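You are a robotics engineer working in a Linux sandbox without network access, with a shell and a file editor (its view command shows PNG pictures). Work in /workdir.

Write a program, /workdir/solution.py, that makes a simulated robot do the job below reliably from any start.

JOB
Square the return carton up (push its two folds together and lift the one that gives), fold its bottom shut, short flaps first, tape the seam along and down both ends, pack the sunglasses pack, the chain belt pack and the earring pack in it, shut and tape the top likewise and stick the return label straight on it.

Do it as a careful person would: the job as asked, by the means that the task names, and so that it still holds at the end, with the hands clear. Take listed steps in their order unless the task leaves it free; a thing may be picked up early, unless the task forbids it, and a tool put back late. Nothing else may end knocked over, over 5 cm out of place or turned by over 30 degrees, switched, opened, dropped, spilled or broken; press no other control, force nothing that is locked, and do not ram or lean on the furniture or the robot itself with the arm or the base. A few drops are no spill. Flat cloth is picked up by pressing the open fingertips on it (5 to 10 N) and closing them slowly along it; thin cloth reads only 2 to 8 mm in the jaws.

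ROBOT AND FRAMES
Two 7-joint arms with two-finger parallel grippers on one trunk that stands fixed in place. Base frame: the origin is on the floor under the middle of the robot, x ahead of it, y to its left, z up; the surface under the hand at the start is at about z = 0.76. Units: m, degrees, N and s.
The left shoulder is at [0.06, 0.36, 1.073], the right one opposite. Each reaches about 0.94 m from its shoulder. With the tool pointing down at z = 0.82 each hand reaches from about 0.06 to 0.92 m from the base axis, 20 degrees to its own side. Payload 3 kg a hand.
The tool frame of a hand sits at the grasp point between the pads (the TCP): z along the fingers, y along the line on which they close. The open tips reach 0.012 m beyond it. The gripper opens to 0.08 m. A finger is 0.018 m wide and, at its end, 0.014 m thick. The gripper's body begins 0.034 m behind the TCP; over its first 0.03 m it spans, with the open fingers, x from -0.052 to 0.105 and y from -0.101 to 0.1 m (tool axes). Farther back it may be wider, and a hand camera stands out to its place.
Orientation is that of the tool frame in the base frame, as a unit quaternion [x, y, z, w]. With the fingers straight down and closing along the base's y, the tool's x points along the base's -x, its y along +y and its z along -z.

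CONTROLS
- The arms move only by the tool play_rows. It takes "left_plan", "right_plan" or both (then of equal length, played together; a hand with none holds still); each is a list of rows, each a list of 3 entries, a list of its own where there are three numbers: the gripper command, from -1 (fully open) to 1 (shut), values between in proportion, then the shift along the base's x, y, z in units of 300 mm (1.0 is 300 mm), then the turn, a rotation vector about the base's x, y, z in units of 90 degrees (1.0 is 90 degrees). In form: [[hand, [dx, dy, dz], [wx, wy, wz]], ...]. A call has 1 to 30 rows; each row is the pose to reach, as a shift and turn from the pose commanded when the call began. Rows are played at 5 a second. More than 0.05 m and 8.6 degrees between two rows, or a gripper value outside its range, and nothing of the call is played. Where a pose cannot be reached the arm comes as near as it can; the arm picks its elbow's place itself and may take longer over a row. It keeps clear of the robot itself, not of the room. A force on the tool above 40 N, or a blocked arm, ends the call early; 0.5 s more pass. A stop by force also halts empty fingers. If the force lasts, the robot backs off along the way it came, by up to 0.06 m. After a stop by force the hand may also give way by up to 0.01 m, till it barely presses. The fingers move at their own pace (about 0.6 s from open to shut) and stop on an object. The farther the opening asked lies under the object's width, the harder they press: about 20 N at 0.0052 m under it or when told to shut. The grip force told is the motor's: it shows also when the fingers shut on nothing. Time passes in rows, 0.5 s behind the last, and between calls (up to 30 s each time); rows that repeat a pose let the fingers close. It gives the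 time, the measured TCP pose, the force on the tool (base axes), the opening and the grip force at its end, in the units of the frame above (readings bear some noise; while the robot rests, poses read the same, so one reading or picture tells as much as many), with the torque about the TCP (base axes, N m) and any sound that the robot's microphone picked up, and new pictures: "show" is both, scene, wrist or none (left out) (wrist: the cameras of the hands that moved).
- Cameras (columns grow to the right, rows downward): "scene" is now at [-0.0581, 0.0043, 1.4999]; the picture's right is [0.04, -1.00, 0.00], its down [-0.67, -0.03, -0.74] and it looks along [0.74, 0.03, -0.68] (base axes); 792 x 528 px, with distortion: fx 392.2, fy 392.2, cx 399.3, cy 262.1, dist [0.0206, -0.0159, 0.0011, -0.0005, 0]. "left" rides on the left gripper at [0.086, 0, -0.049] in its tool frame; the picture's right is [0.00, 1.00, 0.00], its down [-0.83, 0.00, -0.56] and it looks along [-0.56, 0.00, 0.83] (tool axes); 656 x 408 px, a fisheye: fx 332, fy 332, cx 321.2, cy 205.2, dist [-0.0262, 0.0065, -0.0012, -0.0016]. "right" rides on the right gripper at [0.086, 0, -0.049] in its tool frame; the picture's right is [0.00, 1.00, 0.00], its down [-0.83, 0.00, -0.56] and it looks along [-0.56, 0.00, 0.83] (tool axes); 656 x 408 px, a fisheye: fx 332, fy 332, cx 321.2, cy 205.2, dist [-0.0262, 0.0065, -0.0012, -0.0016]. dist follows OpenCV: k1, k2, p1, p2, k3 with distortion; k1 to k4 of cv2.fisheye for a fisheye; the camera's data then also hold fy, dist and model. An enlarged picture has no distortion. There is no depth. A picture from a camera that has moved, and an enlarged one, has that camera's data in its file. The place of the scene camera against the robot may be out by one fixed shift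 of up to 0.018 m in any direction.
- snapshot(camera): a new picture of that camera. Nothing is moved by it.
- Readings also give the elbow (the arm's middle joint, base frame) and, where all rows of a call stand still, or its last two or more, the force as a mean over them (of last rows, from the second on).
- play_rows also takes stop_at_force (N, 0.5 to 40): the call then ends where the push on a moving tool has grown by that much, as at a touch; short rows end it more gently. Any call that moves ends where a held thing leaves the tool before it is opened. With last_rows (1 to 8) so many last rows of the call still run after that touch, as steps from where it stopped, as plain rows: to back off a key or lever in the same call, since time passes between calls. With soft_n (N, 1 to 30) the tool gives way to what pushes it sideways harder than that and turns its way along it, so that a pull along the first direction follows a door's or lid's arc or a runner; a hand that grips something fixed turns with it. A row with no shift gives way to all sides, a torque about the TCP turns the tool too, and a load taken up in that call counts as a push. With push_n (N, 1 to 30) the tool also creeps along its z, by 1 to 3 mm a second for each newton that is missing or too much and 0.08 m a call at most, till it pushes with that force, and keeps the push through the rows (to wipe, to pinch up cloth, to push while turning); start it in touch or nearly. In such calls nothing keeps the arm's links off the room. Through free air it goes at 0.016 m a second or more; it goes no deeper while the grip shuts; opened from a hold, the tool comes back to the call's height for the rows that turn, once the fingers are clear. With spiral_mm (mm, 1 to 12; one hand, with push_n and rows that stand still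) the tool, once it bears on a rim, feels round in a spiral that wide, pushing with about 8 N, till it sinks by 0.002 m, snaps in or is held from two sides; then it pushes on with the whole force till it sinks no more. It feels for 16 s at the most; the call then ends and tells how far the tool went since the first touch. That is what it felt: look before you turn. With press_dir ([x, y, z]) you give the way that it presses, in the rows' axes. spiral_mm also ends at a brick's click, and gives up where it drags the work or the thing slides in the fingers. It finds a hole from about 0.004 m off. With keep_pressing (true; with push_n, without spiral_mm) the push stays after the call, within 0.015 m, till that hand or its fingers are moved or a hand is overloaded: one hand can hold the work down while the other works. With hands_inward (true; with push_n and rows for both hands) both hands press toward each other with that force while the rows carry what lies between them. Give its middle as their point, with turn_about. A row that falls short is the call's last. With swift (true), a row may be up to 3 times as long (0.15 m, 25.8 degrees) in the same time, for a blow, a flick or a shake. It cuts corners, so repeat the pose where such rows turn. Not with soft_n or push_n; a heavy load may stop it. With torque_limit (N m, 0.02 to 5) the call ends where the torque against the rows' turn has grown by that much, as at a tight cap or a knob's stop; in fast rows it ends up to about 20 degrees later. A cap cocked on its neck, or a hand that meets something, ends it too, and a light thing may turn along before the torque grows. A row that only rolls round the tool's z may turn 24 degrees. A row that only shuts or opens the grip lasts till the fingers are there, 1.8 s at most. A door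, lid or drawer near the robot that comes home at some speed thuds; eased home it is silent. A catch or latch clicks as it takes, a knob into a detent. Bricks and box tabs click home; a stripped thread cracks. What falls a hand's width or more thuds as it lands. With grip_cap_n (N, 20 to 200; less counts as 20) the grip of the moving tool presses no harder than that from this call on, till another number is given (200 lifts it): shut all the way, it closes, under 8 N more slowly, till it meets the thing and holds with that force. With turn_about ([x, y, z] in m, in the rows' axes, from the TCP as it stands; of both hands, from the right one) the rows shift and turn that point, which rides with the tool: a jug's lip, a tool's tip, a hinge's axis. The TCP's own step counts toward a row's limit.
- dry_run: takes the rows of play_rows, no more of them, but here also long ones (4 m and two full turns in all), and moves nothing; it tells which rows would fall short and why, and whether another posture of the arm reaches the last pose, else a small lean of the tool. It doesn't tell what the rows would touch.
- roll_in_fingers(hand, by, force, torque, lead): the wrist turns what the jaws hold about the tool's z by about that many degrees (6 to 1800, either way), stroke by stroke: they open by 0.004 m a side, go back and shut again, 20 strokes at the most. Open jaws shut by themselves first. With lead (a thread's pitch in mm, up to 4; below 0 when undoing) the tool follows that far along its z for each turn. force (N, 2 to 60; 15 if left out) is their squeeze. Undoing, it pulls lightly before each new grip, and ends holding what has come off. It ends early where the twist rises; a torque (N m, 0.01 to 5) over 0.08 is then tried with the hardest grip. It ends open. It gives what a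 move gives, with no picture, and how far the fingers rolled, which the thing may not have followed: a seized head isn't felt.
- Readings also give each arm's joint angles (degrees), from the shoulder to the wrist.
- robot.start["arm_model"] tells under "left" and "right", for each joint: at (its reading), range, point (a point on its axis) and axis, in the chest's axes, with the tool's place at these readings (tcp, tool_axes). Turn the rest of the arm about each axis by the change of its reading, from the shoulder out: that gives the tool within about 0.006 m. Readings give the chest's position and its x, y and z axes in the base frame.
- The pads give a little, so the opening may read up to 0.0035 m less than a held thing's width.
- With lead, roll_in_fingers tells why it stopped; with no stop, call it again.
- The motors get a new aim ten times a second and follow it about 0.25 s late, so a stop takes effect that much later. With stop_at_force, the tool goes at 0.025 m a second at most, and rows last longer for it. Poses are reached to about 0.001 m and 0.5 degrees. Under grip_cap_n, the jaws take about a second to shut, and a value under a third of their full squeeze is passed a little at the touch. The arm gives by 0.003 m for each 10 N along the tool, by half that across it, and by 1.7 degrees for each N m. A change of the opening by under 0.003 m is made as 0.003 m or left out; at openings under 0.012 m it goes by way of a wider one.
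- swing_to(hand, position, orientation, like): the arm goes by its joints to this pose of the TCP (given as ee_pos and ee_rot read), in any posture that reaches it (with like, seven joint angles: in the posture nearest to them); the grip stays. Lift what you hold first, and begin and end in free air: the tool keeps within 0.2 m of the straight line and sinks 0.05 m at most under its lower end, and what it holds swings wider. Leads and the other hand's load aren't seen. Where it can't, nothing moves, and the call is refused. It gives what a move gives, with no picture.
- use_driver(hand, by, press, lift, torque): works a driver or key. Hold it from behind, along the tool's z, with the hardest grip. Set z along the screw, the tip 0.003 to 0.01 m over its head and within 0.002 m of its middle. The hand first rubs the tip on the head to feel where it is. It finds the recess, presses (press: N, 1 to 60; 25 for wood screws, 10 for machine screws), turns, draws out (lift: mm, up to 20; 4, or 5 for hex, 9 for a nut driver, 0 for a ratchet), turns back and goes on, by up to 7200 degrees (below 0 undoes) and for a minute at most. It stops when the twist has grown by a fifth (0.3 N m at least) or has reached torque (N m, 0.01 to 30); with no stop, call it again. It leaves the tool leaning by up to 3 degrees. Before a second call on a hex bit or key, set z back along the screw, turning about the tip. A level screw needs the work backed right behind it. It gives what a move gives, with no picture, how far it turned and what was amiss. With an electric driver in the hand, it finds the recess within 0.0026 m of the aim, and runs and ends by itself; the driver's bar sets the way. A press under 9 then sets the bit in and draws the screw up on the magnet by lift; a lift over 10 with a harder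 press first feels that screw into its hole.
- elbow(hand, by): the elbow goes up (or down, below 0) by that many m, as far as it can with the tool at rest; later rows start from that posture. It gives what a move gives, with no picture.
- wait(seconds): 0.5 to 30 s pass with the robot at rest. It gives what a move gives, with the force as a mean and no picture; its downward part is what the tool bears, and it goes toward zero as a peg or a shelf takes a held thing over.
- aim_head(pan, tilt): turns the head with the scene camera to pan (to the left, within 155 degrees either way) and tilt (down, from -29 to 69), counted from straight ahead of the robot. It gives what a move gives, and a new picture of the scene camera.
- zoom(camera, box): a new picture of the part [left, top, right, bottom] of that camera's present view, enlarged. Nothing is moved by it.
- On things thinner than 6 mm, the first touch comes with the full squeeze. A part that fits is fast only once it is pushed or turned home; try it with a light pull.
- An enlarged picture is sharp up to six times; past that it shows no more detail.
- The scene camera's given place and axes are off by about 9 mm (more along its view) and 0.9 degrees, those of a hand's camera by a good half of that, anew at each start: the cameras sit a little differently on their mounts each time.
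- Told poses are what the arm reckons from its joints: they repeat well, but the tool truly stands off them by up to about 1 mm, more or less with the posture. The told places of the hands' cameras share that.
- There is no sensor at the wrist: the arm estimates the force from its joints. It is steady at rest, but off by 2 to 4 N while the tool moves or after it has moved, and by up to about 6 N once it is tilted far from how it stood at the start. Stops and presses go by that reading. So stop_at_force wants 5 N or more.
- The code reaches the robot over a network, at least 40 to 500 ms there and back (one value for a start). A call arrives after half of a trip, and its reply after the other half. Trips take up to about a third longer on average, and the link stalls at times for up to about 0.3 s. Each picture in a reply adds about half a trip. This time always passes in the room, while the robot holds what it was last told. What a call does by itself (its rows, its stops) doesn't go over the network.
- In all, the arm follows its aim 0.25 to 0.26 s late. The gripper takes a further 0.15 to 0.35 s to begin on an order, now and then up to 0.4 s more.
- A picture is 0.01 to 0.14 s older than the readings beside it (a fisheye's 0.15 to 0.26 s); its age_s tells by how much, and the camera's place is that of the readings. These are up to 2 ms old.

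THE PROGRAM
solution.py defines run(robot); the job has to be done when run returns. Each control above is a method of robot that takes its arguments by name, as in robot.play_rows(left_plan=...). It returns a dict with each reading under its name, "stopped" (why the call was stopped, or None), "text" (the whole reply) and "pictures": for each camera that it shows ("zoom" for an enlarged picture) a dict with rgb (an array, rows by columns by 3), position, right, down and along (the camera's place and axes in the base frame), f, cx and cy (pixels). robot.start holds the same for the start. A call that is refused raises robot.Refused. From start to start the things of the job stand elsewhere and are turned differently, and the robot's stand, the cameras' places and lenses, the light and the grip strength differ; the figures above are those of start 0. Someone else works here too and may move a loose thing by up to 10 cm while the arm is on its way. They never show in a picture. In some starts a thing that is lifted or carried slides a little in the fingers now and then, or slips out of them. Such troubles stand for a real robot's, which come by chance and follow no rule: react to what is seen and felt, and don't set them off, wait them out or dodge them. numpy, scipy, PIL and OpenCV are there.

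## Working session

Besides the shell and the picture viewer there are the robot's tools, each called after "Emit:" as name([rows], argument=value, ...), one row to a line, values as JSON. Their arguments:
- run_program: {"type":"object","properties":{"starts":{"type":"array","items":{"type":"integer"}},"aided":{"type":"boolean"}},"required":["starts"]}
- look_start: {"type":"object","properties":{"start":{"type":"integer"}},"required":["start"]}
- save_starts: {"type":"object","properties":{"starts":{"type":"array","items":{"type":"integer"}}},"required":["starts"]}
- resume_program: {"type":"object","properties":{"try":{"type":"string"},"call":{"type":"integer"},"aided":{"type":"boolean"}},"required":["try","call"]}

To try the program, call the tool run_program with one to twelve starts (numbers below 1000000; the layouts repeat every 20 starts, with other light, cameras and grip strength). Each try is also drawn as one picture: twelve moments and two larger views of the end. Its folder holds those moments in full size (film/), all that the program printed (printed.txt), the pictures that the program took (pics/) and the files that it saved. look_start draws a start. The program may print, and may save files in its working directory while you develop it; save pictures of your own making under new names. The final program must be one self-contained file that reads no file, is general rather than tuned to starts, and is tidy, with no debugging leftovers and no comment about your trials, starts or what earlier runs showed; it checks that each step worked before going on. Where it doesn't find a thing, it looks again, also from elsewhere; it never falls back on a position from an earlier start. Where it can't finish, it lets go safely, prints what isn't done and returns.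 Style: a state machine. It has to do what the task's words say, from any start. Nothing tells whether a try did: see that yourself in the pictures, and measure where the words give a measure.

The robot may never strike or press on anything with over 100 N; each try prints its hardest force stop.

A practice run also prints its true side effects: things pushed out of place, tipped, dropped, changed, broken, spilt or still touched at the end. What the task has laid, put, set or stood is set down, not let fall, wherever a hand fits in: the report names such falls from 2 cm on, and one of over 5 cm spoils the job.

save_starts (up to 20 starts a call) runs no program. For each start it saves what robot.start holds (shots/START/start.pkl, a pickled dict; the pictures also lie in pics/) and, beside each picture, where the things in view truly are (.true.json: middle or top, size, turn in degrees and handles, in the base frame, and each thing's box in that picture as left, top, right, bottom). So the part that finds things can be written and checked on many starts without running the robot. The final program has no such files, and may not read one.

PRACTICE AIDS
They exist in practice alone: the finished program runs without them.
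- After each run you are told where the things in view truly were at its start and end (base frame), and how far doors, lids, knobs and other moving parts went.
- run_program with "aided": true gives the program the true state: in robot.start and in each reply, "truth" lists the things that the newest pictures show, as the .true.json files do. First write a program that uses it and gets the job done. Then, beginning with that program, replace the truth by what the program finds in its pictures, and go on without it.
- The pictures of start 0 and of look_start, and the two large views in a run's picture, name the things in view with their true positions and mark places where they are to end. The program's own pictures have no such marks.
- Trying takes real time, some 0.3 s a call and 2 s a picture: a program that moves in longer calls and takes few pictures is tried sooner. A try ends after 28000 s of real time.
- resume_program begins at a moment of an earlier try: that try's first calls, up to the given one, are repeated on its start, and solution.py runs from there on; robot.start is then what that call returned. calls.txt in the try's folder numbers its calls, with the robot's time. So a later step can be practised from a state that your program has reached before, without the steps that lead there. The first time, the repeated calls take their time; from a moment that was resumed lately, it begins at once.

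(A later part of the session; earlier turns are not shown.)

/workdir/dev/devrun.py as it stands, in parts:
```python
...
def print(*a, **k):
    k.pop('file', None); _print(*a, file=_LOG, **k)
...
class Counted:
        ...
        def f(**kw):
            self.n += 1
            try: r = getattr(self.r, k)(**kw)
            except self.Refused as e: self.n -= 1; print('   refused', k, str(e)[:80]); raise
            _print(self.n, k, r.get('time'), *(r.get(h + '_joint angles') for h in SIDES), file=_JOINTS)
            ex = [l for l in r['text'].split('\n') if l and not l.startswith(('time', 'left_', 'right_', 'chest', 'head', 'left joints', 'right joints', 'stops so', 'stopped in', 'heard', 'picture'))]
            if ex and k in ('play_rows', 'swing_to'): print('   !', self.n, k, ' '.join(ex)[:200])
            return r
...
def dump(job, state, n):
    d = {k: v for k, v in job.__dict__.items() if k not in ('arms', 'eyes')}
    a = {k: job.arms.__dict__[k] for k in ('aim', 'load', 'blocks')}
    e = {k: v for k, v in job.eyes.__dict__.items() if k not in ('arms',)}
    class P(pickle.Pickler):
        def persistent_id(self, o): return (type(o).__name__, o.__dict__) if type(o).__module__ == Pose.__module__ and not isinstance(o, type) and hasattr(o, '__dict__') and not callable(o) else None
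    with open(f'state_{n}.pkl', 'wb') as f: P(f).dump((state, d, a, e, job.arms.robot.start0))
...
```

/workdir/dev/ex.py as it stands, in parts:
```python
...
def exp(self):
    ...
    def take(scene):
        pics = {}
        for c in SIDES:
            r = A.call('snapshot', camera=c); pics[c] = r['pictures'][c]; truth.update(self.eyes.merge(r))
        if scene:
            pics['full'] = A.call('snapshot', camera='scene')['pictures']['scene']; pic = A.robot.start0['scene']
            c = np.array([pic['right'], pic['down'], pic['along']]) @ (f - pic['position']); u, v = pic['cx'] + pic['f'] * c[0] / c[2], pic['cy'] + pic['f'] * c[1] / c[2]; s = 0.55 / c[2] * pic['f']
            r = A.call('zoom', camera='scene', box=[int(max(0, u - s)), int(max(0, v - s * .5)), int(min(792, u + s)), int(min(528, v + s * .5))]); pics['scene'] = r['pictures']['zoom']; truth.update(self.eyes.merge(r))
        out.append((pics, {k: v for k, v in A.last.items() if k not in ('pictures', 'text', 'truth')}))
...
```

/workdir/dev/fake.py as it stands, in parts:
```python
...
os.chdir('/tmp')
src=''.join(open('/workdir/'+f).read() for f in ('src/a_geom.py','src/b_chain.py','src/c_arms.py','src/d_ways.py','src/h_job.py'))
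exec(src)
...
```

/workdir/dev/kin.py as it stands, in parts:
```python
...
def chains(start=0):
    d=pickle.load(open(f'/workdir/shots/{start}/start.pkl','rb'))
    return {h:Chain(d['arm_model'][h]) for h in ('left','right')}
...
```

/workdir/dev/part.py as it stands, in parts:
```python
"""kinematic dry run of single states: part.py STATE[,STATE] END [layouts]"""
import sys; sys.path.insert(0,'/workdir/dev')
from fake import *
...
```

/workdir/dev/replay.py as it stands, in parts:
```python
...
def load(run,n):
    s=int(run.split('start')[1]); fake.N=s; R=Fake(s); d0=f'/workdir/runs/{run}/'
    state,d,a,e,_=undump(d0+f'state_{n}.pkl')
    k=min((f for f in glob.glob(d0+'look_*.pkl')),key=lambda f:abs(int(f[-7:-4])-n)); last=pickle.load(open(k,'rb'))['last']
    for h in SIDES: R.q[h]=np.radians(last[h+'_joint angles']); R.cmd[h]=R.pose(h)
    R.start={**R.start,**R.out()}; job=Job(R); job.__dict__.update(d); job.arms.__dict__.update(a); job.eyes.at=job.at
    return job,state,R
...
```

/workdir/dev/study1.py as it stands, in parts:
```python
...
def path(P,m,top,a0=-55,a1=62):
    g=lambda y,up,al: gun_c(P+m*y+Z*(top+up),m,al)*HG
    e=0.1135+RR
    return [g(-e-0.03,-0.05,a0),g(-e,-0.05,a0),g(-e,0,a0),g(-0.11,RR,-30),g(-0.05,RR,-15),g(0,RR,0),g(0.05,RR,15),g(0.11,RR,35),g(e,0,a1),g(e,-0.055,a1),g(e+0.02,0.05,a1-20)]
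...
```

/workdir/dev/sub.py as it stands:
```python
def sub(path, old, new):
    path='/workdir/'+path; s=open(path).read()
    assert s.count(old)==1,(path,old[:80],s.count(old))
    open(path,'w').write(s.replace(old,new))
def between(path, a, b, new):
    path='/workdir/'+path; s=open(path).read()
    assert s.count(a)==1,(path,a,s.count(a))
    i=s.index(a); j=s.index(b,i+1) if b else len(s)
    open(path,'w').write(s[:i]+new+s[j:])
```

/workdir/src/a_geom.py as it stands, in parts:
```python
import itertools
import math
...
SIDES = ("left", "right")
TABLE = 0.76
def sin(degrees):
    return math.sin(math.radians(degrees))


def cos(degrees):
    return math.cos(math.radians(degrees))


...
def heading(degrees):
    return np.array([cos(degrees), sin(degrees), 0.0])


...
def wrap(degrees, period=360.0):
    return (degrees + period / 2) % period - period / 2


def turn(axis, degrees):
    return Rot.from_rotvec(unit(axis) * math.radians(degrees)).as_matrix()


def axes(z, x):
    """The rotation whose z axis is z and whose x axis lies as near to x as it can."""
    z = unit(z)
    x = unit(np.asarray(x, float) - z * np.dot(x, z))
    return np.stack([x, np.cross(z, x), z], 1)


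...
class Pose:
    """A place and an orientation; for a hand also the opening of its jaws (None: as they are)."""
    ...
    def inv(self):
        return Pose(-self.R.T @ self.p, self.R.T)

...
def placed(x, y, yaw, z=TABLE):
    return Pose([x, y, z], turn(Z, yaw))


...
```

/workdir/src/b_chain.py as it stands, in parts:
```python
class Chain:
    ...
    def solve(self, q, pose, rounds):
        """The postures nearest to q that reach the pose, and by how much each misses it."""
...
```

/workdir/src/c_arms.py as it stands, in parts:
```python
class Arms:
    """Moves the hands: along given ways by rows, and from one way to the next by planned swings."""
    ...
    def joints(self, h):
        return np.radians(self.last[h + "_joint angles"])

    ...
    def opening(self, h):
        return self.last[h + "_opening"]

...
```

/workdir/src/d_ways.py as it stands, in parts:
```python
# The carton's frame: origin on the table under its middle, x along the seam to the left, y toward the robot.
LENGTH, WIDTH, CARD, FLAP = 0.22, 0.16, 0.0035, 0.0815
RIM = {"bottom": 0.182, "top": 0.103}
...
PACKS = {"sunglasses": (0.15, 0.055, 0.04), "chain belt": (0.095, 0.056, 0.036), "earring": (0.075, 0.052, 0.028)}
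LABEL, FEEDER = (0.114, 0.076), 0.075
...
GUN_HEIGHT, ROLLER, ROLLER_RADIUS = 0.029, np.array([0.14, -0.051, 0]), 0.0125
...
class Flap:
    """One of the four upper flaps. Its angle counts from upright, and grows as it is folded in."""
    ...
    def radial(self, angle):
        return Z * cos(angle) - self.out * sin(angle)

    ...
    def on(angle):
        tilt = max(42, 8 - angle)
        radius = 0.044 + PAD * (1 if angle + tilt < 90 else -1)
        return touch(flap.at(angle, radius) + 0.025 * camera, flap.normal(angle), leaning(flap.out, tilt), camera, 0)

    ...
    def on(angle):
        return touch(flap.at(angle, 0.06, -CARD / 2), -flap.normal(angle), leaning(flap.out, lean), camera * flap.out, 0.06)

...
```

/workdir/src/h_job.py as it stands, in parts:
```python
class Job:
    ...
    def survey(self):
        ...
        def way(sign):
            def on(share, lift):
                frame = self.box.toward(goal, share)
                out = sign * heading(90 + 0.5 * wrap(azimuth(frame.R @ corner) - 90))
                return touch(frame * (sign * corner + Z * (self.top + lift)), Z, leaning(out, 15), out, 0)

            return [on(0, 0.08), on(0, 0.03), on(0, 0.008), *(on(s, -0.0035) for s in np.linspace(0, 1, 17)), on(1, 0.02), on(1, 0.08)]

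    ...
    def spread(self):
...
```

View /tmp/m.png

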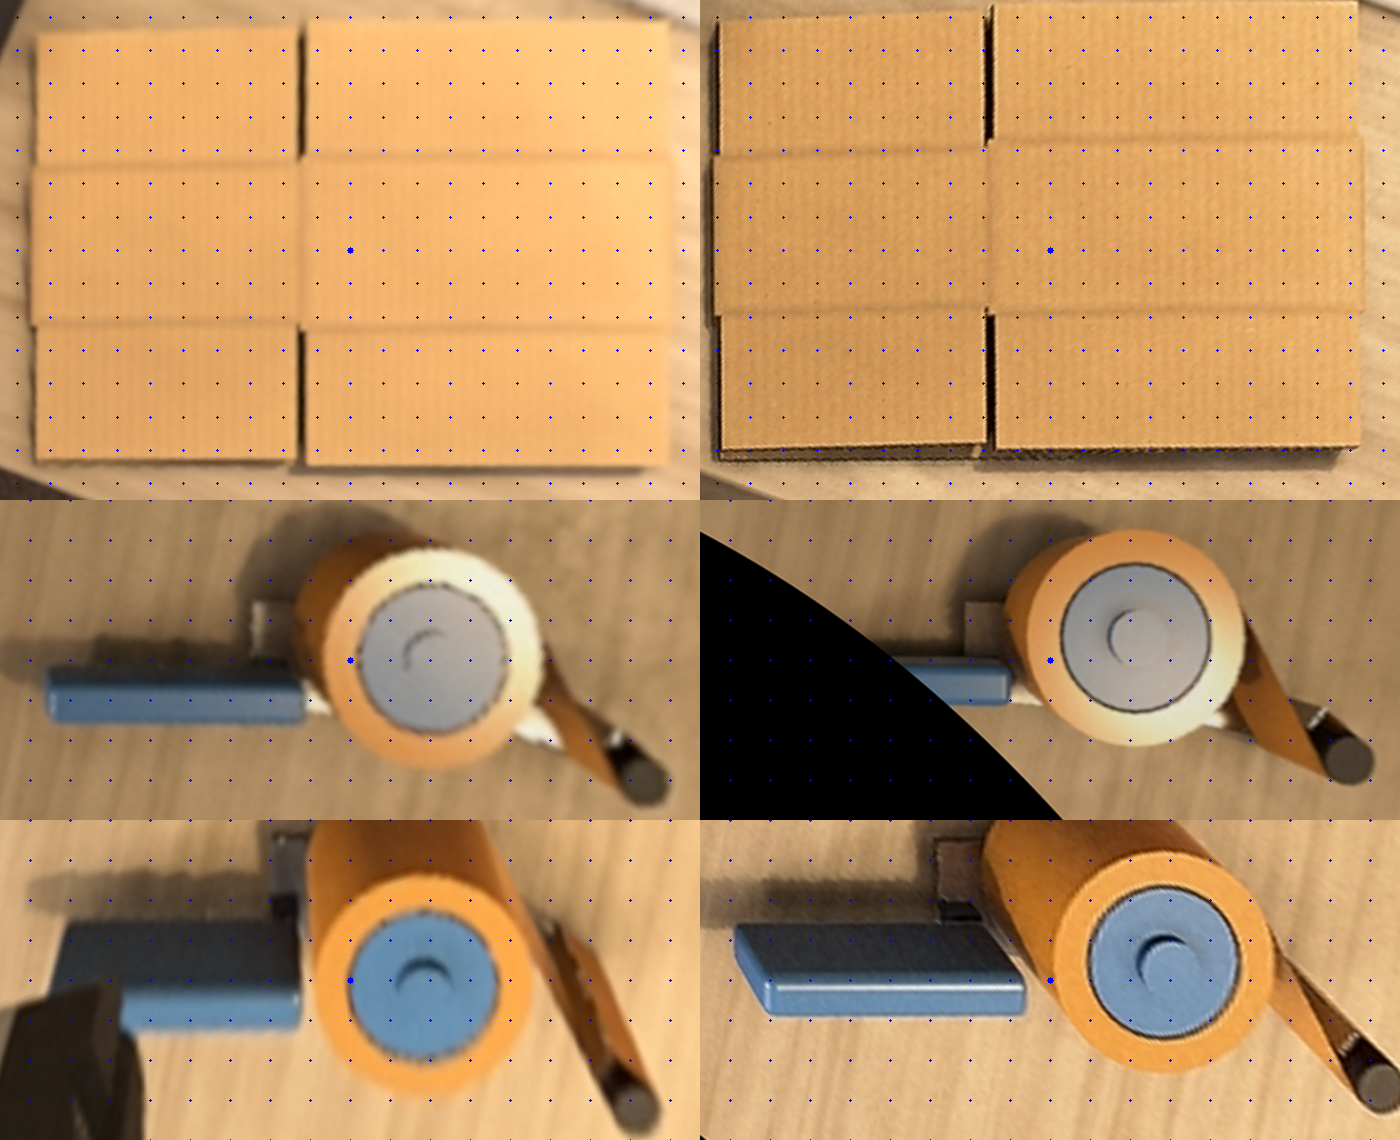

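```bash
cd /workdir; cat > src/e_view.py <<'E'


def matrix(pose):
    return np.vstack([np.c_[pose.R, pose.p], [0, 0, 0, 1]])


def block(low, high, pose=Pose(0 * Z)):
    """The matrix that takes the cube from -1 to 1 onto a block with these corners in the pose's frame."""
    low, high = np.minimum(low, high), np.maximum(low, high)
    return matrix(pose) @ matrix(Pose((low + high) / 2, np.diag((high - low) / 2)))


class View:
    """One picture, its camera, and the parts of the robot that stand in its way."""

    TONES = np.array([[0.33, 2, 1], [0.33, -2, 1], [0.33, 0, -2]], "f4")

    def __init__(self, picture, camera, arms, error):
        self.camera, self.picture, self.error = camera, picture, error
        self.mount = np.eye(3) if camera == "scene" else arms.pose(camera).R
        self.tones = np.log(cv2.GaussianBlur(picture["rgb"].astype("f4"), (0, 0), 0.7) + 15) @ self.TONES
        self.table = self.ridges = None
        self.blocks, self.balls = [], []
        for h in SIDES:
            hand, half, chain = arms.pose(h), arms.opening(h) / 2, arms.chains[h]
            self.blocks += [block([-0.024, -0.106, -0.12], [0.024, 0.106, -0.031], hand),
                            *(block([-0.013, s * (half - 0.002), -0.04], [0.013, s * (half + 0.03), 0.014], hand) for s in (1, -1))]
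            links = np.c_[chain.balls(arms.joints(h)[None])[0], chain.RADII + 0.006][[1, 2, 3, 4, 5, 6, 7, 8, 9, 10]]
            self.balls += [*links, *(links[1:] + links[:-1]) / 2, *([*hand * point, radius] for point, radius in arms.load[h])]
            if h != camera:
                self.blocks.append(block([-0.056, -0.022, -0.092], [0.117, 0.022, -0.046], hand))

    @property
    def eye(self):
        return self.picture["position"] + self.mount @ self.error[:3]

    def project(self, points, change=0.0):
        """The pixels of points; with a change, as if the camera's error were so much larger."""
        picture, error = self.picture, self.error + change
        sides = np.array([picture["right"], picture["down"], picture["along"]]).T
        c = (points - (picture["position"] + self.mount @ error[:3])) @ (Rot.from_rotvec(self.mount @ error[3:]).as_matrix() @ sides)
        if self.camera == "scene":
            scale = 1 / np.maximum(c[..., 2], 0.01)
        else:
            radius = np.hypot(c[..., 0], c[..., 1]) + 1e-9
            angle = np.minimum(np.arctan2(radius, c[..., 2]), 1.5)
            scale = angle * np.polyval([*picture["dist"][::-1], 1], angle * angle) / radius
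        return picture["f"] * c[..., :2] * scale[..., None] + [picture["cx"], picture["cy"]]

    def scale(self, points):
        """Pixels to the metre at these points."""
        return self.picture["f"] / np.linalg.norm(points - self.eye, axis=-1)

    def across(self, points, tangents):
        along = self.project(points + 0.001 * tangents) - self.project(points)
        return along[:, ::-1] * [1, -1] / (np.linalg.norm(along, axis=1, keepdims=True) + 1e-9)

    def shows(self, points, blocks):
        """Which points lie in the picture, hidden neither by the robot nor by one of the blocks."""
        pixels, size, eye = self.project(points), np.array(self.tones.shape[1::-1]), self.eye
        good = ((pixels > 4) & (pixels < size - 5)).all(1)
        if self.camera != "scene":
            good &= np.linalg.norm(pixels - size / 2, axis=1) < 0.97 * self.picture["f"]
        rays, balls = points[good] - eye, np.array(self.balls) - [*eye, 0]
        share = np.clip(rays @ balls[:, :3].T / (rays * rays).sum(1, keepdims=True), 0, 1)
        hidden = (np.linalg.norm(share[..., None] * rays[:, None] - balls[:, :3], axis=2) < balls[:, 3]).any(1)
        inverse = np.linalg.inv([*self.blocks, *blocks])
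        start, steps = (inverse @ [*eye, 1])[:, None, :3], rays @ inverse[:, :3, :3].transpose(0, 2, 1) + 1e-9
        half = np.maximum(1 - 0.0004 * np.linalg.norm(inverse[:, None, :3, :3], axis=3), 0.1) / np.abs(steps)
        enter, leave = (-start / steps - half).max(2), (-start / steps + half).min(2)
        good[good] = ~hidden & ~((enter < leave) & (enter < 0.999) & (enter > 0)).any(0)
        return good

    def read(self, pixels):
        return cv2.remap(self.tones, pixels.astype("f4").reshape(len(pixels), -1, 2), None, cv2.INTER_LINEAR,
                         borderMode=cv2.BORDER_REPLICATE).reshape(*pixels.shape[:-1], 3)

    def seek(self, pixels, normals, slack):
        """How far across each edge point the likeliest edge of the picture lies, and how sure that is (0 to 1)."""
        reach = min(40, math.ceil(2.5 * slack.max()) + 2)
        offsets = np.arange(-reach, reach + 1.0)
        lines = pixels[:, None] + offsets[:, None] * normals[:, None]
        profile = np.mean([self.read(lines + k * normals[:, None, ::-1] * [1, -1]) for k in (-3, -1.5, 0, 1.5, 3)], 0)
        slope = np.linalg.norm(profile[:, 2:] - profile[:, :-2], axis=2)
        before, here, after = slope[:, :-2], slope[:, 1:-1], slope[:, 2:]
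        places = offsets[2:-2] + np.clip(0.5 * (before - after) / np.minimum(before - 2 * here + after, -1e-6), -0.5, 0.5)
        worth = (here >= np.maximum(before, after)) * here ** 2 / (here ** 2 + 0.13 ** 2) * np.exp(-0.5 * (places / slack[:, None]) ** 2)
        best = np.arange(len(pixels)), worth.argmax(1)
        return places[best], worth[best]

    def ridge(self, slack):
        """For each of eight directions, a map of how near and how strong the edges across it are."""
        if self.ridges is None:
            smooth = cv2.GaussianBlur(self.tones, (0, 0), 1.0)
            gx, gy = (cv2.Sobel(smooth, -1, *d) / 4 for d in ((1, 0), (0, 1)))
            xx, xy, yy = (cv2.blur((a * b).sum(2), (3, 3)) for a, b in ((gx, gx), (gx, gy), (gy, gy)))
            power = [np.maximum((xx - yy) * cos(a) + 2 * xy * sin(a) - 0.4 * (xx + yy), 0) for a in range(0, 360, 45)]
            self.ridges = [(p / (p + 0.006)).astype("f4") for p in power]
        size = 2 * round(slack) + 1
        return np.array([cv2.blur(cv2.dilate(r, np.ones((size, size))), (size, size)) for r in self.ridges])

    def likeness(self, tones, paint):
        """How well tones fit a paint, which is given by its tones against the table's, and by their spread."""
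        return np.exp(-0.5 * (((tones - self.table - PAINTS[paint][0]) / PAINTS[paint][1]) ** 2).sum(-1) ** 1.5 / 4)


class Shape:
    """A thing made of blocks and discs. Its values are x, y and yaw in its base, and then those that its parts depend on."""

    def __init__(self, parts, values, spreads, base=Pose(0 * Z)):
        self.parts, self.base = parts, base
        self.values, self.spreads = np.array(values, float), np.array(spreads, float)
        self.guess = self.values.copy()
        edges, spots = [], []
        for k, (frame, paint, disc) in enumerate(parts(*self.values[3:])):
            half = np.linalg.norm(frame[:3, :3], axis=0)
            if disc:
                edges += [(k, *heading(a) + Z, *heading(a + 90)) for a in np.linspace(0, 360, round(half[0] * 700) + 1)[1:]]
                spots += [(k, paint, *0.85 * heading(a) + Z) for a in range(0, 360, 30) if paint]
                continue
            for axis, a, b in itertools.product(range(3), (-1, 1), (-1, 1)):
                count = round(2.2 * math.sqrt(half[axis] / 0.005)) * (half[axis] > 0.004)
                edges += [(k, *np.roll([s, a, b], axis), *np.roll(X, axis)) for s in np.linspace(-1, 1, count + 2)[1:-1]]
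                if paint and np.delete(half, axis).min() > 0.004:
                    spots += [(k, paint, *np.roll([a, 0.7 * b, s], axis)) for s in (-0.7, 0, 0.7)]
        self.edges, self.paints = np.array(edges), np.array([s[1] for s in spots])
        self.spots = np.array([[s[0], *s[2:]] for s in spots]).reshape(-1, 4)

    @property
    def pose(self):
        return self.base * placed(*self.values[:3], 0)

    def frames(self, change=0.0):
        values = self.values + change
        return matrix(self.base * placed(*values[:3], 0)) @ [part[0] for part in self.parts(*values[3:])]

    def blocks(self):
        discs = [part[2] for part in self.parts(*self.values[3:])]
        return [frame * ([0.75, 0.75, 1, 1] if disc else 1) for frame, disc in zip(self.frames(), discs)]

    def points(self, marks, change=0.0):
        frames = self.frames(change)[marks[:, 0].astype(int)]
        return (frames[:, :3, :3] @ marks[:, 1:4, None])[..., 0] + frames[:, :3, 3]

    def outline(self):
        """Points on the edges, and the directions of the edges there."""
        points = self.points(self.edges)
        along = self.points(np.c_[self.edges[:, 0], self.edges[:, 1:4] + self.edges[:, 4:]]) - points
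        return points, along / np.linalg.norm(along, axis=1, keepdims=True)

    def moved(self, values):
        other = copy.copy(self)
        other.values, other.guess = (np.r_[values, self.values[len(values):]] for _ in range(2))
        return other

    def sought(self, views, blocks, places):
        """The shape at the few likeliest of these places (rows of x, y, yaw), by edges and paints."""
        worth, seen = np.zeros((2, len(places))), np.full((2, len(places)), 30.0)
        for view in views:
            ridges = view.ridge(0.003 * view.scale(self.pose.p))
            for yaw in np.unique(places[:, 2]):
                rows = places[:, 2] == yaw
                middle = self.moved([*places[rows, :2].mean(0), yaw])
                shifts = np.c_[places[rows, :2] - middle.values[:2], np.zeros(rows.sum())] @ self.base.R.T
                (points, tangents), spots = middle.outline(), middle.points(self.spots)
                for kind, marks in enumerate((points, spots)):
                    chosen = np.flatnonzero(view.shows(marks, [*blocks, *middle.blocks()]))
                    chosen = chosen[np.linspace(0, len(chosen) - 1, min(len(chosen), 90 - 50 * kind)).astype(int)]
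                    if not len(chosen):
                        continue
                    pixels = view.project(marks[chosen] + shifts[:, None])
                    u, v = np.clip(pixels + 0.5, 0, np.array(ridges.shape[:0:-1]) - 1).astype(int).transpose(2, 0, 1)
                    if kind:
                        found = np.stack([view.likeness(view.tones[v[:, k], u[:, k]], paint)
                                          for k, paint in enumerate(self.paints[chosen])], 1)
                    else:
                        normals = view.across(points[chosen], tangents[chosen])
                        found = ridges[np.round(np.arctan2(normals[:, 1], normals[:, 0]) * 8 / math.pi).astype(int) % 8, v, u]
                    worth[kind, rows] += found.sum(1)
                    seen[kind, rows] += len(chosen)
        worth, best = (worth / seen).sum(0), []
        for _ in range(3):
            best.append(self.moved(places[worth.argmax()]))
            worth[(np.abs(places - best[-1].values[:3]) < (0.014, 0.014, 14)).all(1)] = -1
        return best


def fit(shapes, views, blocks, slacks, calibrate=False):
    """Moves shapes, and with calibrate the cameras too, till their edges lie on those in the pictures.
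    Gives how sure the edges are on the whole, and how far each value may still be off."""
    cameras = {view.camera: view.error for view in views if calibrate}
    unknowns = [*((s.values, s.guess, s.spreads) for s in shapes), *((e, 0 * e, MOUNTS[c]) for c, e in cameras.items())]
    ends = np.cumsum([0] + [len(u[0]) for u in unknowns])
    spreads = np.concatenate([u[2] for u in unknowns])
    for slack in slacks:
        normal, pull = np.eye(ends[-1]), np.concatenate([(guess - values) / spread for values, guess, spread in unknowns])
        solid, sureness = [*blocks, *(b for shape in shapes for b in shape.blocks())], []
        for k, shape in enumerate(shapes):
            points, tangents = shape.outline()
            nudged = np.array([shape.points(shape.edges, 0.01 * change) for change in np.diag(shape.spreads)])
            for view in views:
                good = view.shows(points, solid)
                if good.sum() < 4:
                    continue
                pixels, normals, scale = view.project(points[good]), view.across(points[good], tangents[good]), view.scale(points[good])
                offsets, worth = view.seek(pixels, normals, np.hypot(0.7, slack * scale))
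                J = np.zeros((ends[-1], good.sum()))
                J[ends[k]:ends[k + 1]] = 100 * ((view.project(nudged[:, good]) - pixels) * normals).sum(2)
                if calibrate:
                    first = ends[len(shapes) + list(cameras).index(view.camera)]
                    J[first:first + 6] = [100 * ((view.project(points[good], 0.01 * change) - pixels) * normals).sum(1)
                                          for change in np.diag(MOUNTS[view.camera])]
                weights = worth / (1 + (0.0015 * scale) ** 2 + (0.5 * slack * scale) ** 2)
                normal += (J * weights) @ J.T
                pull += J @ (weights * offsets)
                sureness += list(worth)
        step = spreads * np.linalg.solve(normal, pull)
        for (values, _, _), first, last in zip(unknowns, ends, ends[1:]):
            values += step[first:last]
    return sum(sureness) / (len(sureness) + 10), spreads * np.sqrt(np.diag(np.linalg.inv(normal)))
E
cat > src/f_shapes.py <<'E'


# Paints: brightness, redness and yellowness against the table's, and how widely each varies.
PAINTS = {"card": ((0, 0, 0), (1, 1, 1))}
MOUNTS = {"scene": np.array([0.015] * 3 + [0.016] * 3), **dict.fromkeys(SIDES, np.array([0.005] * 3 + [0.009] * 3))}


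def flat_parts():
    parts = []
    for start, end, low, high, short in ((-0.19, -0.03, 0.0052, 0.0108, 1), (-0.03, 0.19, 0.011, 0.011, 0),
                                         (-0.19, 0.03, 0.00175, 0.00175, 0), (0.03, 0.19, 0.0022, 0.0078, 1)):
        sheet = Pose([(start + end) / 2, 0, (low + high) / 2], turn(Y, -math.degrees((high - low) / (end - start))))
        half, crease = (end - start) / 2, WALL / 2 - CARD * short
        parts.append((block([-half, -crease, -CARD / 2], [half, crease, CARD / 2], sheet), "card", False))
        parts += [(block([SLOT - half, s * crease, -CARD / 2], [half - SLOT, s * (crease + FLAP), CARD / 2], sheet), "card", False)
                  for s in (1, -1)]
    return parts


def carton_parts(rim, skew, *angles):
    """Walls and upper flaps; skew shifts the long walls against each other, and the angles go by the order of OUTS."""
    parts, shear = [], matrix(Pose(0 * Z, np.eye(3) + np.outer(X, Y) * sin(skew)))
    for out, angle in zip(OUTS, angles):
        flap = Flap(out, rim)
        half, wall, leaf = flap.span / 2, Pose(flap.hinge, axes(Z, out)), Pose(flap.hinge, axes(flap.radial(angle), flap.normal(angle)))
        parts += [block([-CARD / 2, -half - CARD / 2, -rim + CARD * 2 * (not flap.long)], [CARD / 2, half + CARD / 2, 0], wall),
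                  block([-CARD / 2, SLOT - half, 0], [CARD / 2, half - SLOT, FLAP], leaf)]
    return [(shear @ part, "card", False) for part in parts]


def pack_parts(name, size):
    return [(block(np.multiply(size, [-0.5, -0.5, 0]), np.multiply(size, [0.5, 0.5, 1])), name, False)]


def label_parts():
    return [(block([-LABEL[0] / 2, -LABEL[1] / 2, -0.0002], [LABEL[0] / 2, LABEL[1] / 2, 0]), "paper", False),
            (block([-0.026, -0.06, -FEEDER], [0.085, 0.06, -0.0008]), "feeder", False)]


def gun_parts():
    def disc(x, y, radius, top):
        return block([x - radius, y - radius, -0.024], [x + radius, y + radius, top])

    return [(block([-0.153, -0.028, -0.016], [-0.028, -0.007, 0.016]), "handle", False), (disc(0.036, 0.008, 0.054, 0.025), "tape", True),
            (disc(0.036, 0.008, 0.037, 0.026), None, True), (disc(*ROLLER[:2], 0.012, 0.027), None, True)]
E
cat > /tmp/e.py <<'E'
import sys; sys.path.insert(0,'/workdir/dev')
from sub import *
sub('src/a_geom.py','import itertools','import copy\nimport itertools')
sub('src/d_ways.py','LENGTH, WIDTH, CARD, FLAP = 0.22, 0.16, 0.0035, 0.0815','LENGTH, WIDTH, WALL, CARD, FLAP, SLOT = 0.22, 0.16, 0.101, 0.0035, 0.0815, 0.0022\nOUTS = X, -X, Y, -Y')
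E
python3 /tmp/e.py
cat > dev/per.py <<'E'
import sys,pickle,os,time,glob,json,PIL.Image
exec(''.join(open('/workdir/src/'+f).read() for f in sorted(os.listdir('/workdir/src')) if f[0] in 'abcdefg'))
np.set_printoptions(linewidth=200,suppress=True,precision=2)
class Rb:
    def __init__(s,start): s.start=start
def arms_of(model,last): return Arms(Rb({**model,**last}))
def true_pose(T,name):
    if name=='flat carton': c=T['return carton']; return [*(np.array(c['centre'])+0.08*heading(c['yaw']))[:2],c['yaw']]
    if name=='gun': c=T['blue tape gun']; return [*c['centre'][:2],c['yaw']]
    c=T['return label' if name=='label' else name+' pack']; return [*c['centre'][:2],wrap(c['yaw']+90,180)]
def draw(view,shapes,P=None,half=0.25,size=500,blocks=()):
    im=view.picture['rgb']; solid=[*blocks,*(b for s in shapes for b in s.blocks())]
    P=shapes[0].pose.p if P is None else P; c=view.project(P); k=size/(2*half*view.scale(P))
    M=np.array([[k,0,size/2-k*c[0]],[0,k,size*.4-k*c[1]]]); out=cv2.warpAffine(im,M,(size,int(size*.8)),flags=cv2.INTER_CUBIC)
    for s in shapes:
        p,t=s.outline(); g=view.shows(p,solid)
        for u in view.project(p[g]): cv2.circle(out,tuple(int(a*16) for a in M@[*u,1]),16,(0,0,255),-1,cv2.LINE_AA,4)
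    return out
def sheet(ims,cols,path='/tmp/m.png'):
    ims=ims+[0*ims[0]]*(-len(ims)%cols); PIL.Image.fromarray(np.vstack([np.hstack(ims[i:i+cols]) for i in range(0,len(ims),cols)])).save(path)
E
cat > /tmp/c.py <<'E'
import sys; sys.path.insert(0,'/workdir/dev')
from per import *
cal={}
for n in (13,9,17,0,3,4):
    out,T,model=pickle.load(open(f'/workdir/runs/056_start{n}/survey.pkl','rb')); err={c:np.zeros(6) for c in MOUNTS}; views=[]
    for pics,last in out:
        A=arms_of(model,last); views+=[View(pics[c],c,A,err[c]) for c in err if c in pics]
    S={'flat carton':(flat_parts,0),'gun':(gun_parts,GUN_HEIGHT),'label':(label_parts,FEEDER),**{k:((lambda k=k:pack_parts(k,PACKS[k])),0) for k in PACKS}}
    shapes={k:Shape(p,true_pose(T,k),(.02,.02,10),Pose(Z*(TABLE+z))) for k,(p,z) in S.items()}
    t=time.time(); hands=[v for v in views if v.camera!='scene']; sc=[v for v in views if v.camera=='scene'][0]
    r=fit(list(shapes.values()),hands,[],(.008,.006,.004,.003,.002,.002),True)
    P,Tn=map(np.concatenate,zip(*(s.outline() for s in shapes.values()))); g=sc.shows(P,[b for s in shapes.values() for b in s.blocks()])
    nr=sc.across(P[g],Tn[g]); b=np.round(np.arctan2(nr[:,1],nr[:,0])*8/math.pi).astype(int)%8; R=sc.ridge(2); best=[]
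    for a,c in itertools.product(np.arange(-.07,.071,.004),repeat=2):
        ch=np.r_[a*sc.picture['right']+c*sc.picture['down'],0,0,0]; u,v=np.clip(sc.project(P[g],ch),0,np.array(R.shape[:0:-1])-1).astype(int).T; best.append((R[b,v,u].mean(),ch))
    sc.error+=max(best,key=lambda b:b[0])[1]
    fit(list(shapes.values()),views,[],(.006,.004,.003,.002),True)
    r=fit(list(shapes.values()),views,[],(.0015,.001,.001,.001),True)
    print(n,f'{time.time()-t:.1f}s sure {r[0]:.2f}',*(f'{c[0]} {e[:3]*1000} {np.degrees(e[3:])}' for c,e in err.items()))
    print('    ',*(f'{k[:4]} {((s.values-s.guess)*[1000,1000,1]).round(1)}' for k,s in shapes.items()))
    cal[n]=(err,{k:s.values for k,s in shapes.items()})
    if n==9: sheet([draw(views[i],list(shapes.values()),shapes[k].pose.p,h) for i,k,h in ((0,'flat carton',.22),(5,'flat carton',.22),(0,'label',.15),(3,'sunglasses',.16),(0,'gun',.17),(6,'gun',.15))],3)
print(r[1][-18:].reshape(3,6)*[1000,1000,1000,57,57,57])
pickle.dump(cal,open('/workdir/dev/cal.pkl','wb'))
E
OMP_NUM_THREADS=1 python3 /tmp/c.py
```

```text
13 1.4s sure 0.55 s [ -4.95  11.07 -10.58] [-0.14  0.19 -0.27] l [3.06 2.61 5.52] [ 0.2  -0.25 -0.48] r [-3.57  3.26  2.51] [ 0.54 -0.14 -0.27]
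     flat [ 0.6 -0.6  0.1] gun [-2.2  1.7  0.2] labe [ 1.2 -0.8  0.5] sung [ 0.6 -0.1  0. ] chai [-0.1  0.3 -0.5] earr [0.5 0.2 0.3]
9 1.3s sure 0.53 s [  0.21 -15.25  -6.23] [ 0.22  0.14 -0.25] l [ 2.01 -1.43  1.59] [ 0.14  0.35 -0.16] r [4.98 0.33 1.81] [-0.4  -0.2  -0.21]
     flat [-0.  -1.2  0. ] gun [ 1.4  1.4 -0.1] labe [-1.9 -1.6  0.4] sung [-0.8 -1.4  0.5] chai [-1.1 -1.8  0.4] earr [-1.9 -1.7 -0.7]
17 1.4s sure 0.55 s [ 2.4  -7.2  -3.09] [ 0.04  0.11 -0.15] l [-0.16 -2.22  2.74] [-0.19  0.07 -0.34] r [-1.29  4.02 -0.08] [-0.71 -0.1  -0.07]
     flat [-0.7  0.6 -0.3] gun [1.1 2.4 0.7] labe [-1.   0.2 -0.5] sung [-0.4  0.9  0.1] chai [-0.8  0.8 -0.2] earr [-0.2  0.4 -0.1]
0 1.3s sure 0.54 s [  7.23  -4.56 -15.24] [ 0.31 -0.12  0.15] l [ 1.21  1.04 -1.9 ] [-0.06  0.3  -0.38] r [-0.21 -4.45 11.65] [-0.14 -0.15  0.63]
     flat [ 0.1 -0.9 -0.3] gun [ 0.5  0.7 -0.6] labe [0.3 0.1 0.5] sung [ 0.9 -0.  -0.2] chai [-0.5 -0.7 -0. ] earr [ 0.  -0.7 -0.1]
3 1.2s sure 0.58 s [ 7.18 -5.37 -9.17] [ 0.15 -0.48  0.16] l [-10.27  -1.68   8.51] [ 0.09 -0.66 -0.33] r [-0.97  1.97 -6.32] [ 0.1  -0.89 -0.25]
     flat [ 0.2 -1.1 -0.3] gun [1.9 0.7 0.4] labe [ 0.1 -1.   0.3] sung [-0.3  0.  -0. ] chai [-0.3 -0.7 -0.1] earr [ 0.7 -1.2 -0.3]
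4 1.3s sure 0.56 s [ -9.1    6.43 -17.92] [-0.44  1.17 -0.09] l [ 3.83  3.19 -2.74] [ 0.45  0.1  -0.77] r [ 1.74 -0.27  2.29] [-0.33  0.24  0.67]
     flat [-1.3 -0.3 -0.1] gun [-1.5  1.6 -0. ] labe [-0.7 -0.1  0. ] sung [-0.2 -0.1 -0.1] chai [-0.8 -0.2 -0.3] earr [-0.  -0.3 -0.1]
[[1.55 1.73 1.85 0.07 0.13 0.08]
 [0.45 0.47 0.5  0.05 0.07 0.05]
 [0.39 0.47 0.4  0.04 0.05 0.04]]
```

View /tmp/m.png

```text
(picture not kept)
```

```bash
cd /workdir; cat > /tmp/c2.py <<'E'
import sys; sys.path.insert(0,'/workdir/dev')
from per import *
cal=pickle.load(open('/workdir/dev/cal.pkl','rb')); G=[];L=[];col={}
def disc(x, y, radius, top): return block([x - radius, y - radius, -0.024], [x + radius, y + radius, top])
def gp(x0,x1,y0,y1,z0,z1,cx,cy,R,t,r,t2,rx,ry,rr,rt): return [(block([x0,y0,z0],[x1,y1,z1]),'handle',False),(disc(cx,cy,R,t),'tape',True),(disc(cx,cy,r,t2),None,True),(disc(rx,ry,rr,rt),None,True)]
def lp(a,b,w,lx,ly): return [(block([-lx,-ly,-.0002],[lx,ly,0]),'paper',False),(block([a,-w,-FEEDER],[b,w,-.0008]),'feeder',False)]
g0=[-.153,-.028,-.028,-.007,-.016,.016,.036,.008,.054,.025,.037,.026,.14,-.051,.012,.027]
for n in (13,9,17,0,3,4):
    out,T,model=pickle.load(open(f'/workdir/runs/056_start{n}/survey.pkl','rb')); err,vals=cal[n]; views=[]
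    for pics,last in out:
        A=arms_of(model,last); views+=[View(pics[c],c,A,err[c]) for c in err if c in pics]
    s=Shape(gp,[*true_pose(T,'gun'),*g0],[1e-5,1e-5,.3]+[.005]*16,Pose(Z*(TABLE+GUN_HEIGHT))); fit([s],views,[],(.004,.003,.002,.0015,.001,.001)); G.append(s.values[3:])
    l=Shape(lp,[*vals['label'],-.026,.085,.06,.057,.038],[.003,.003,1]+[.005]*5,Pose(Z*(TABLE+FEEDER))); fit([l],views,[],(.003,.002,.0015,.001,.001)); L.append(l.values[3:])
    S=[s,l,Shape(flat_parts,vals['flat carton'],(1,1,1),Pose(Z*TABLE)),*(Shape((lambda k=k:pack_parts(k,PACKS[k])),vals[k],(1,1,1),Pose(Z*TABLE)) for k in PACKS)]
    B=[b for s in S for b in s.blocks()]; f=vals['flat carton']
    grid=np.array([[f[0]+x,f[1]+y,TABLE] for x in np.linspace(-.12,.16,12) for y in np.linspace(-.5,.5,30)])
    for v in views:
        g=v.shows(grid,B); tab=np.median(v.read(v.project(grid[g])),0); col.setdefault('table '+v.camera,[]).append(tab[None])
        for s in S:
            P=s.points(s.spots); g=v.shows(P,B)
            for p in set(s.paints):
                k=g&(s.paints==p)
                if k.any(): col.setdefault(p,[]).append(v.read(v.project(P[k]))-tab)
print(np.mean(G,0)*1000,'\n',np.std(G,0)*1000); print(np.mean(L,0)*1000,np.std(L,0)*1000)
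for k,c in col.items(): print(k.ljust(12),*np.percentile(np.concatenate(c),[5,25,50,75,95],axis=0).T)
E
OMP_NUM_THREADS=1 python3 /tmp/c2.py
```

```text
[-152.1   -24.08  -27.54   -7.12  -12.19   14.72   36.29    9.54   54.16   25.2    36.36   25.63  140.16  -49.76   11.37   27.29] 
 [1.36 1.01 0.76 0.82 0.77 0.34 1.29 0.75 0.07 0.17 0.08 0.21 1.15 0.86 0.08 0.59]
[-23.92  82.15  58.66  58.95  39.03] [0.06 0.7  0.13 0.34 0.22]
table scene  [4.93 4.95 5.01 5.08 5.1 ] [0.31 0.36 0.4  0.42 0.43] [0.65 0.7  0.72 0.77 0.81]
handle       [-1.13 -0.92 -0.47 -0.13  0.03] [-0.92 -0.79 -0.58 -0.37 -0.11] [-1.46 -1.31 -1.06 -0.79 -0.32]
tape         [-0.17 -0.09  0.04  0.33  0.63] [-0.39  0.18  0.32  0.44  0.5 ] [-0.54  0.31  0.84  1.2   1.37]
paper        [-0.15  0.09  0.33  0.47  0.57] [-0.4  -0.32 -0.24 -0.19 -0.14] [-0.7  -0.49 -0.38 -0.32 -0.21]
feeder       [-1.31 -0.97 -0.69 -0.48 -0.09] [-0.32 -0.26 -0.22 -0.18 -0.05] [-0.62 -0.54 -0.45 -0.34 -0.23]
card         [-0.1  -0.03  0.04  0.1   0.19] [0.11 0.14 0.16 0.18 0.2 ] [0.33 0.39 0.42 0.44 0.47]
sunglasses   [-1.47 -1.17 -0.94 -0.69 -0.32] [-0.17 -0.12 -0.08 -0.02  0.05] [-0.42 -0.32 -0.21 -0.13 -0.02]
chain belt   [-1.2  -0.77 -0.45 -0.29 -0.15] [0.49 0.83 0.99 1.1  1.16] [0.37 0.76 0.98 1.2  1.39]
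earring      [-0.85 -0.4  -0.1   0.17  0.33] [0.13 0.28 0.33 0.39 0.48] [-0.27 -0.18 -0.14 -0.08  0.  ]
table left   [4.75 4.86 4.93 5.02 5.06] [0.34 0.39 0.41 0.43 0.47] [0.63 0.72 0.75 0.8  0.83]
table right  [4.71 4.76 4.83 5.03 5.16] [0.27 0.35 0.41 0.45 0.5 ] [0.6  0.71 0.82 0.86 0.89]
```

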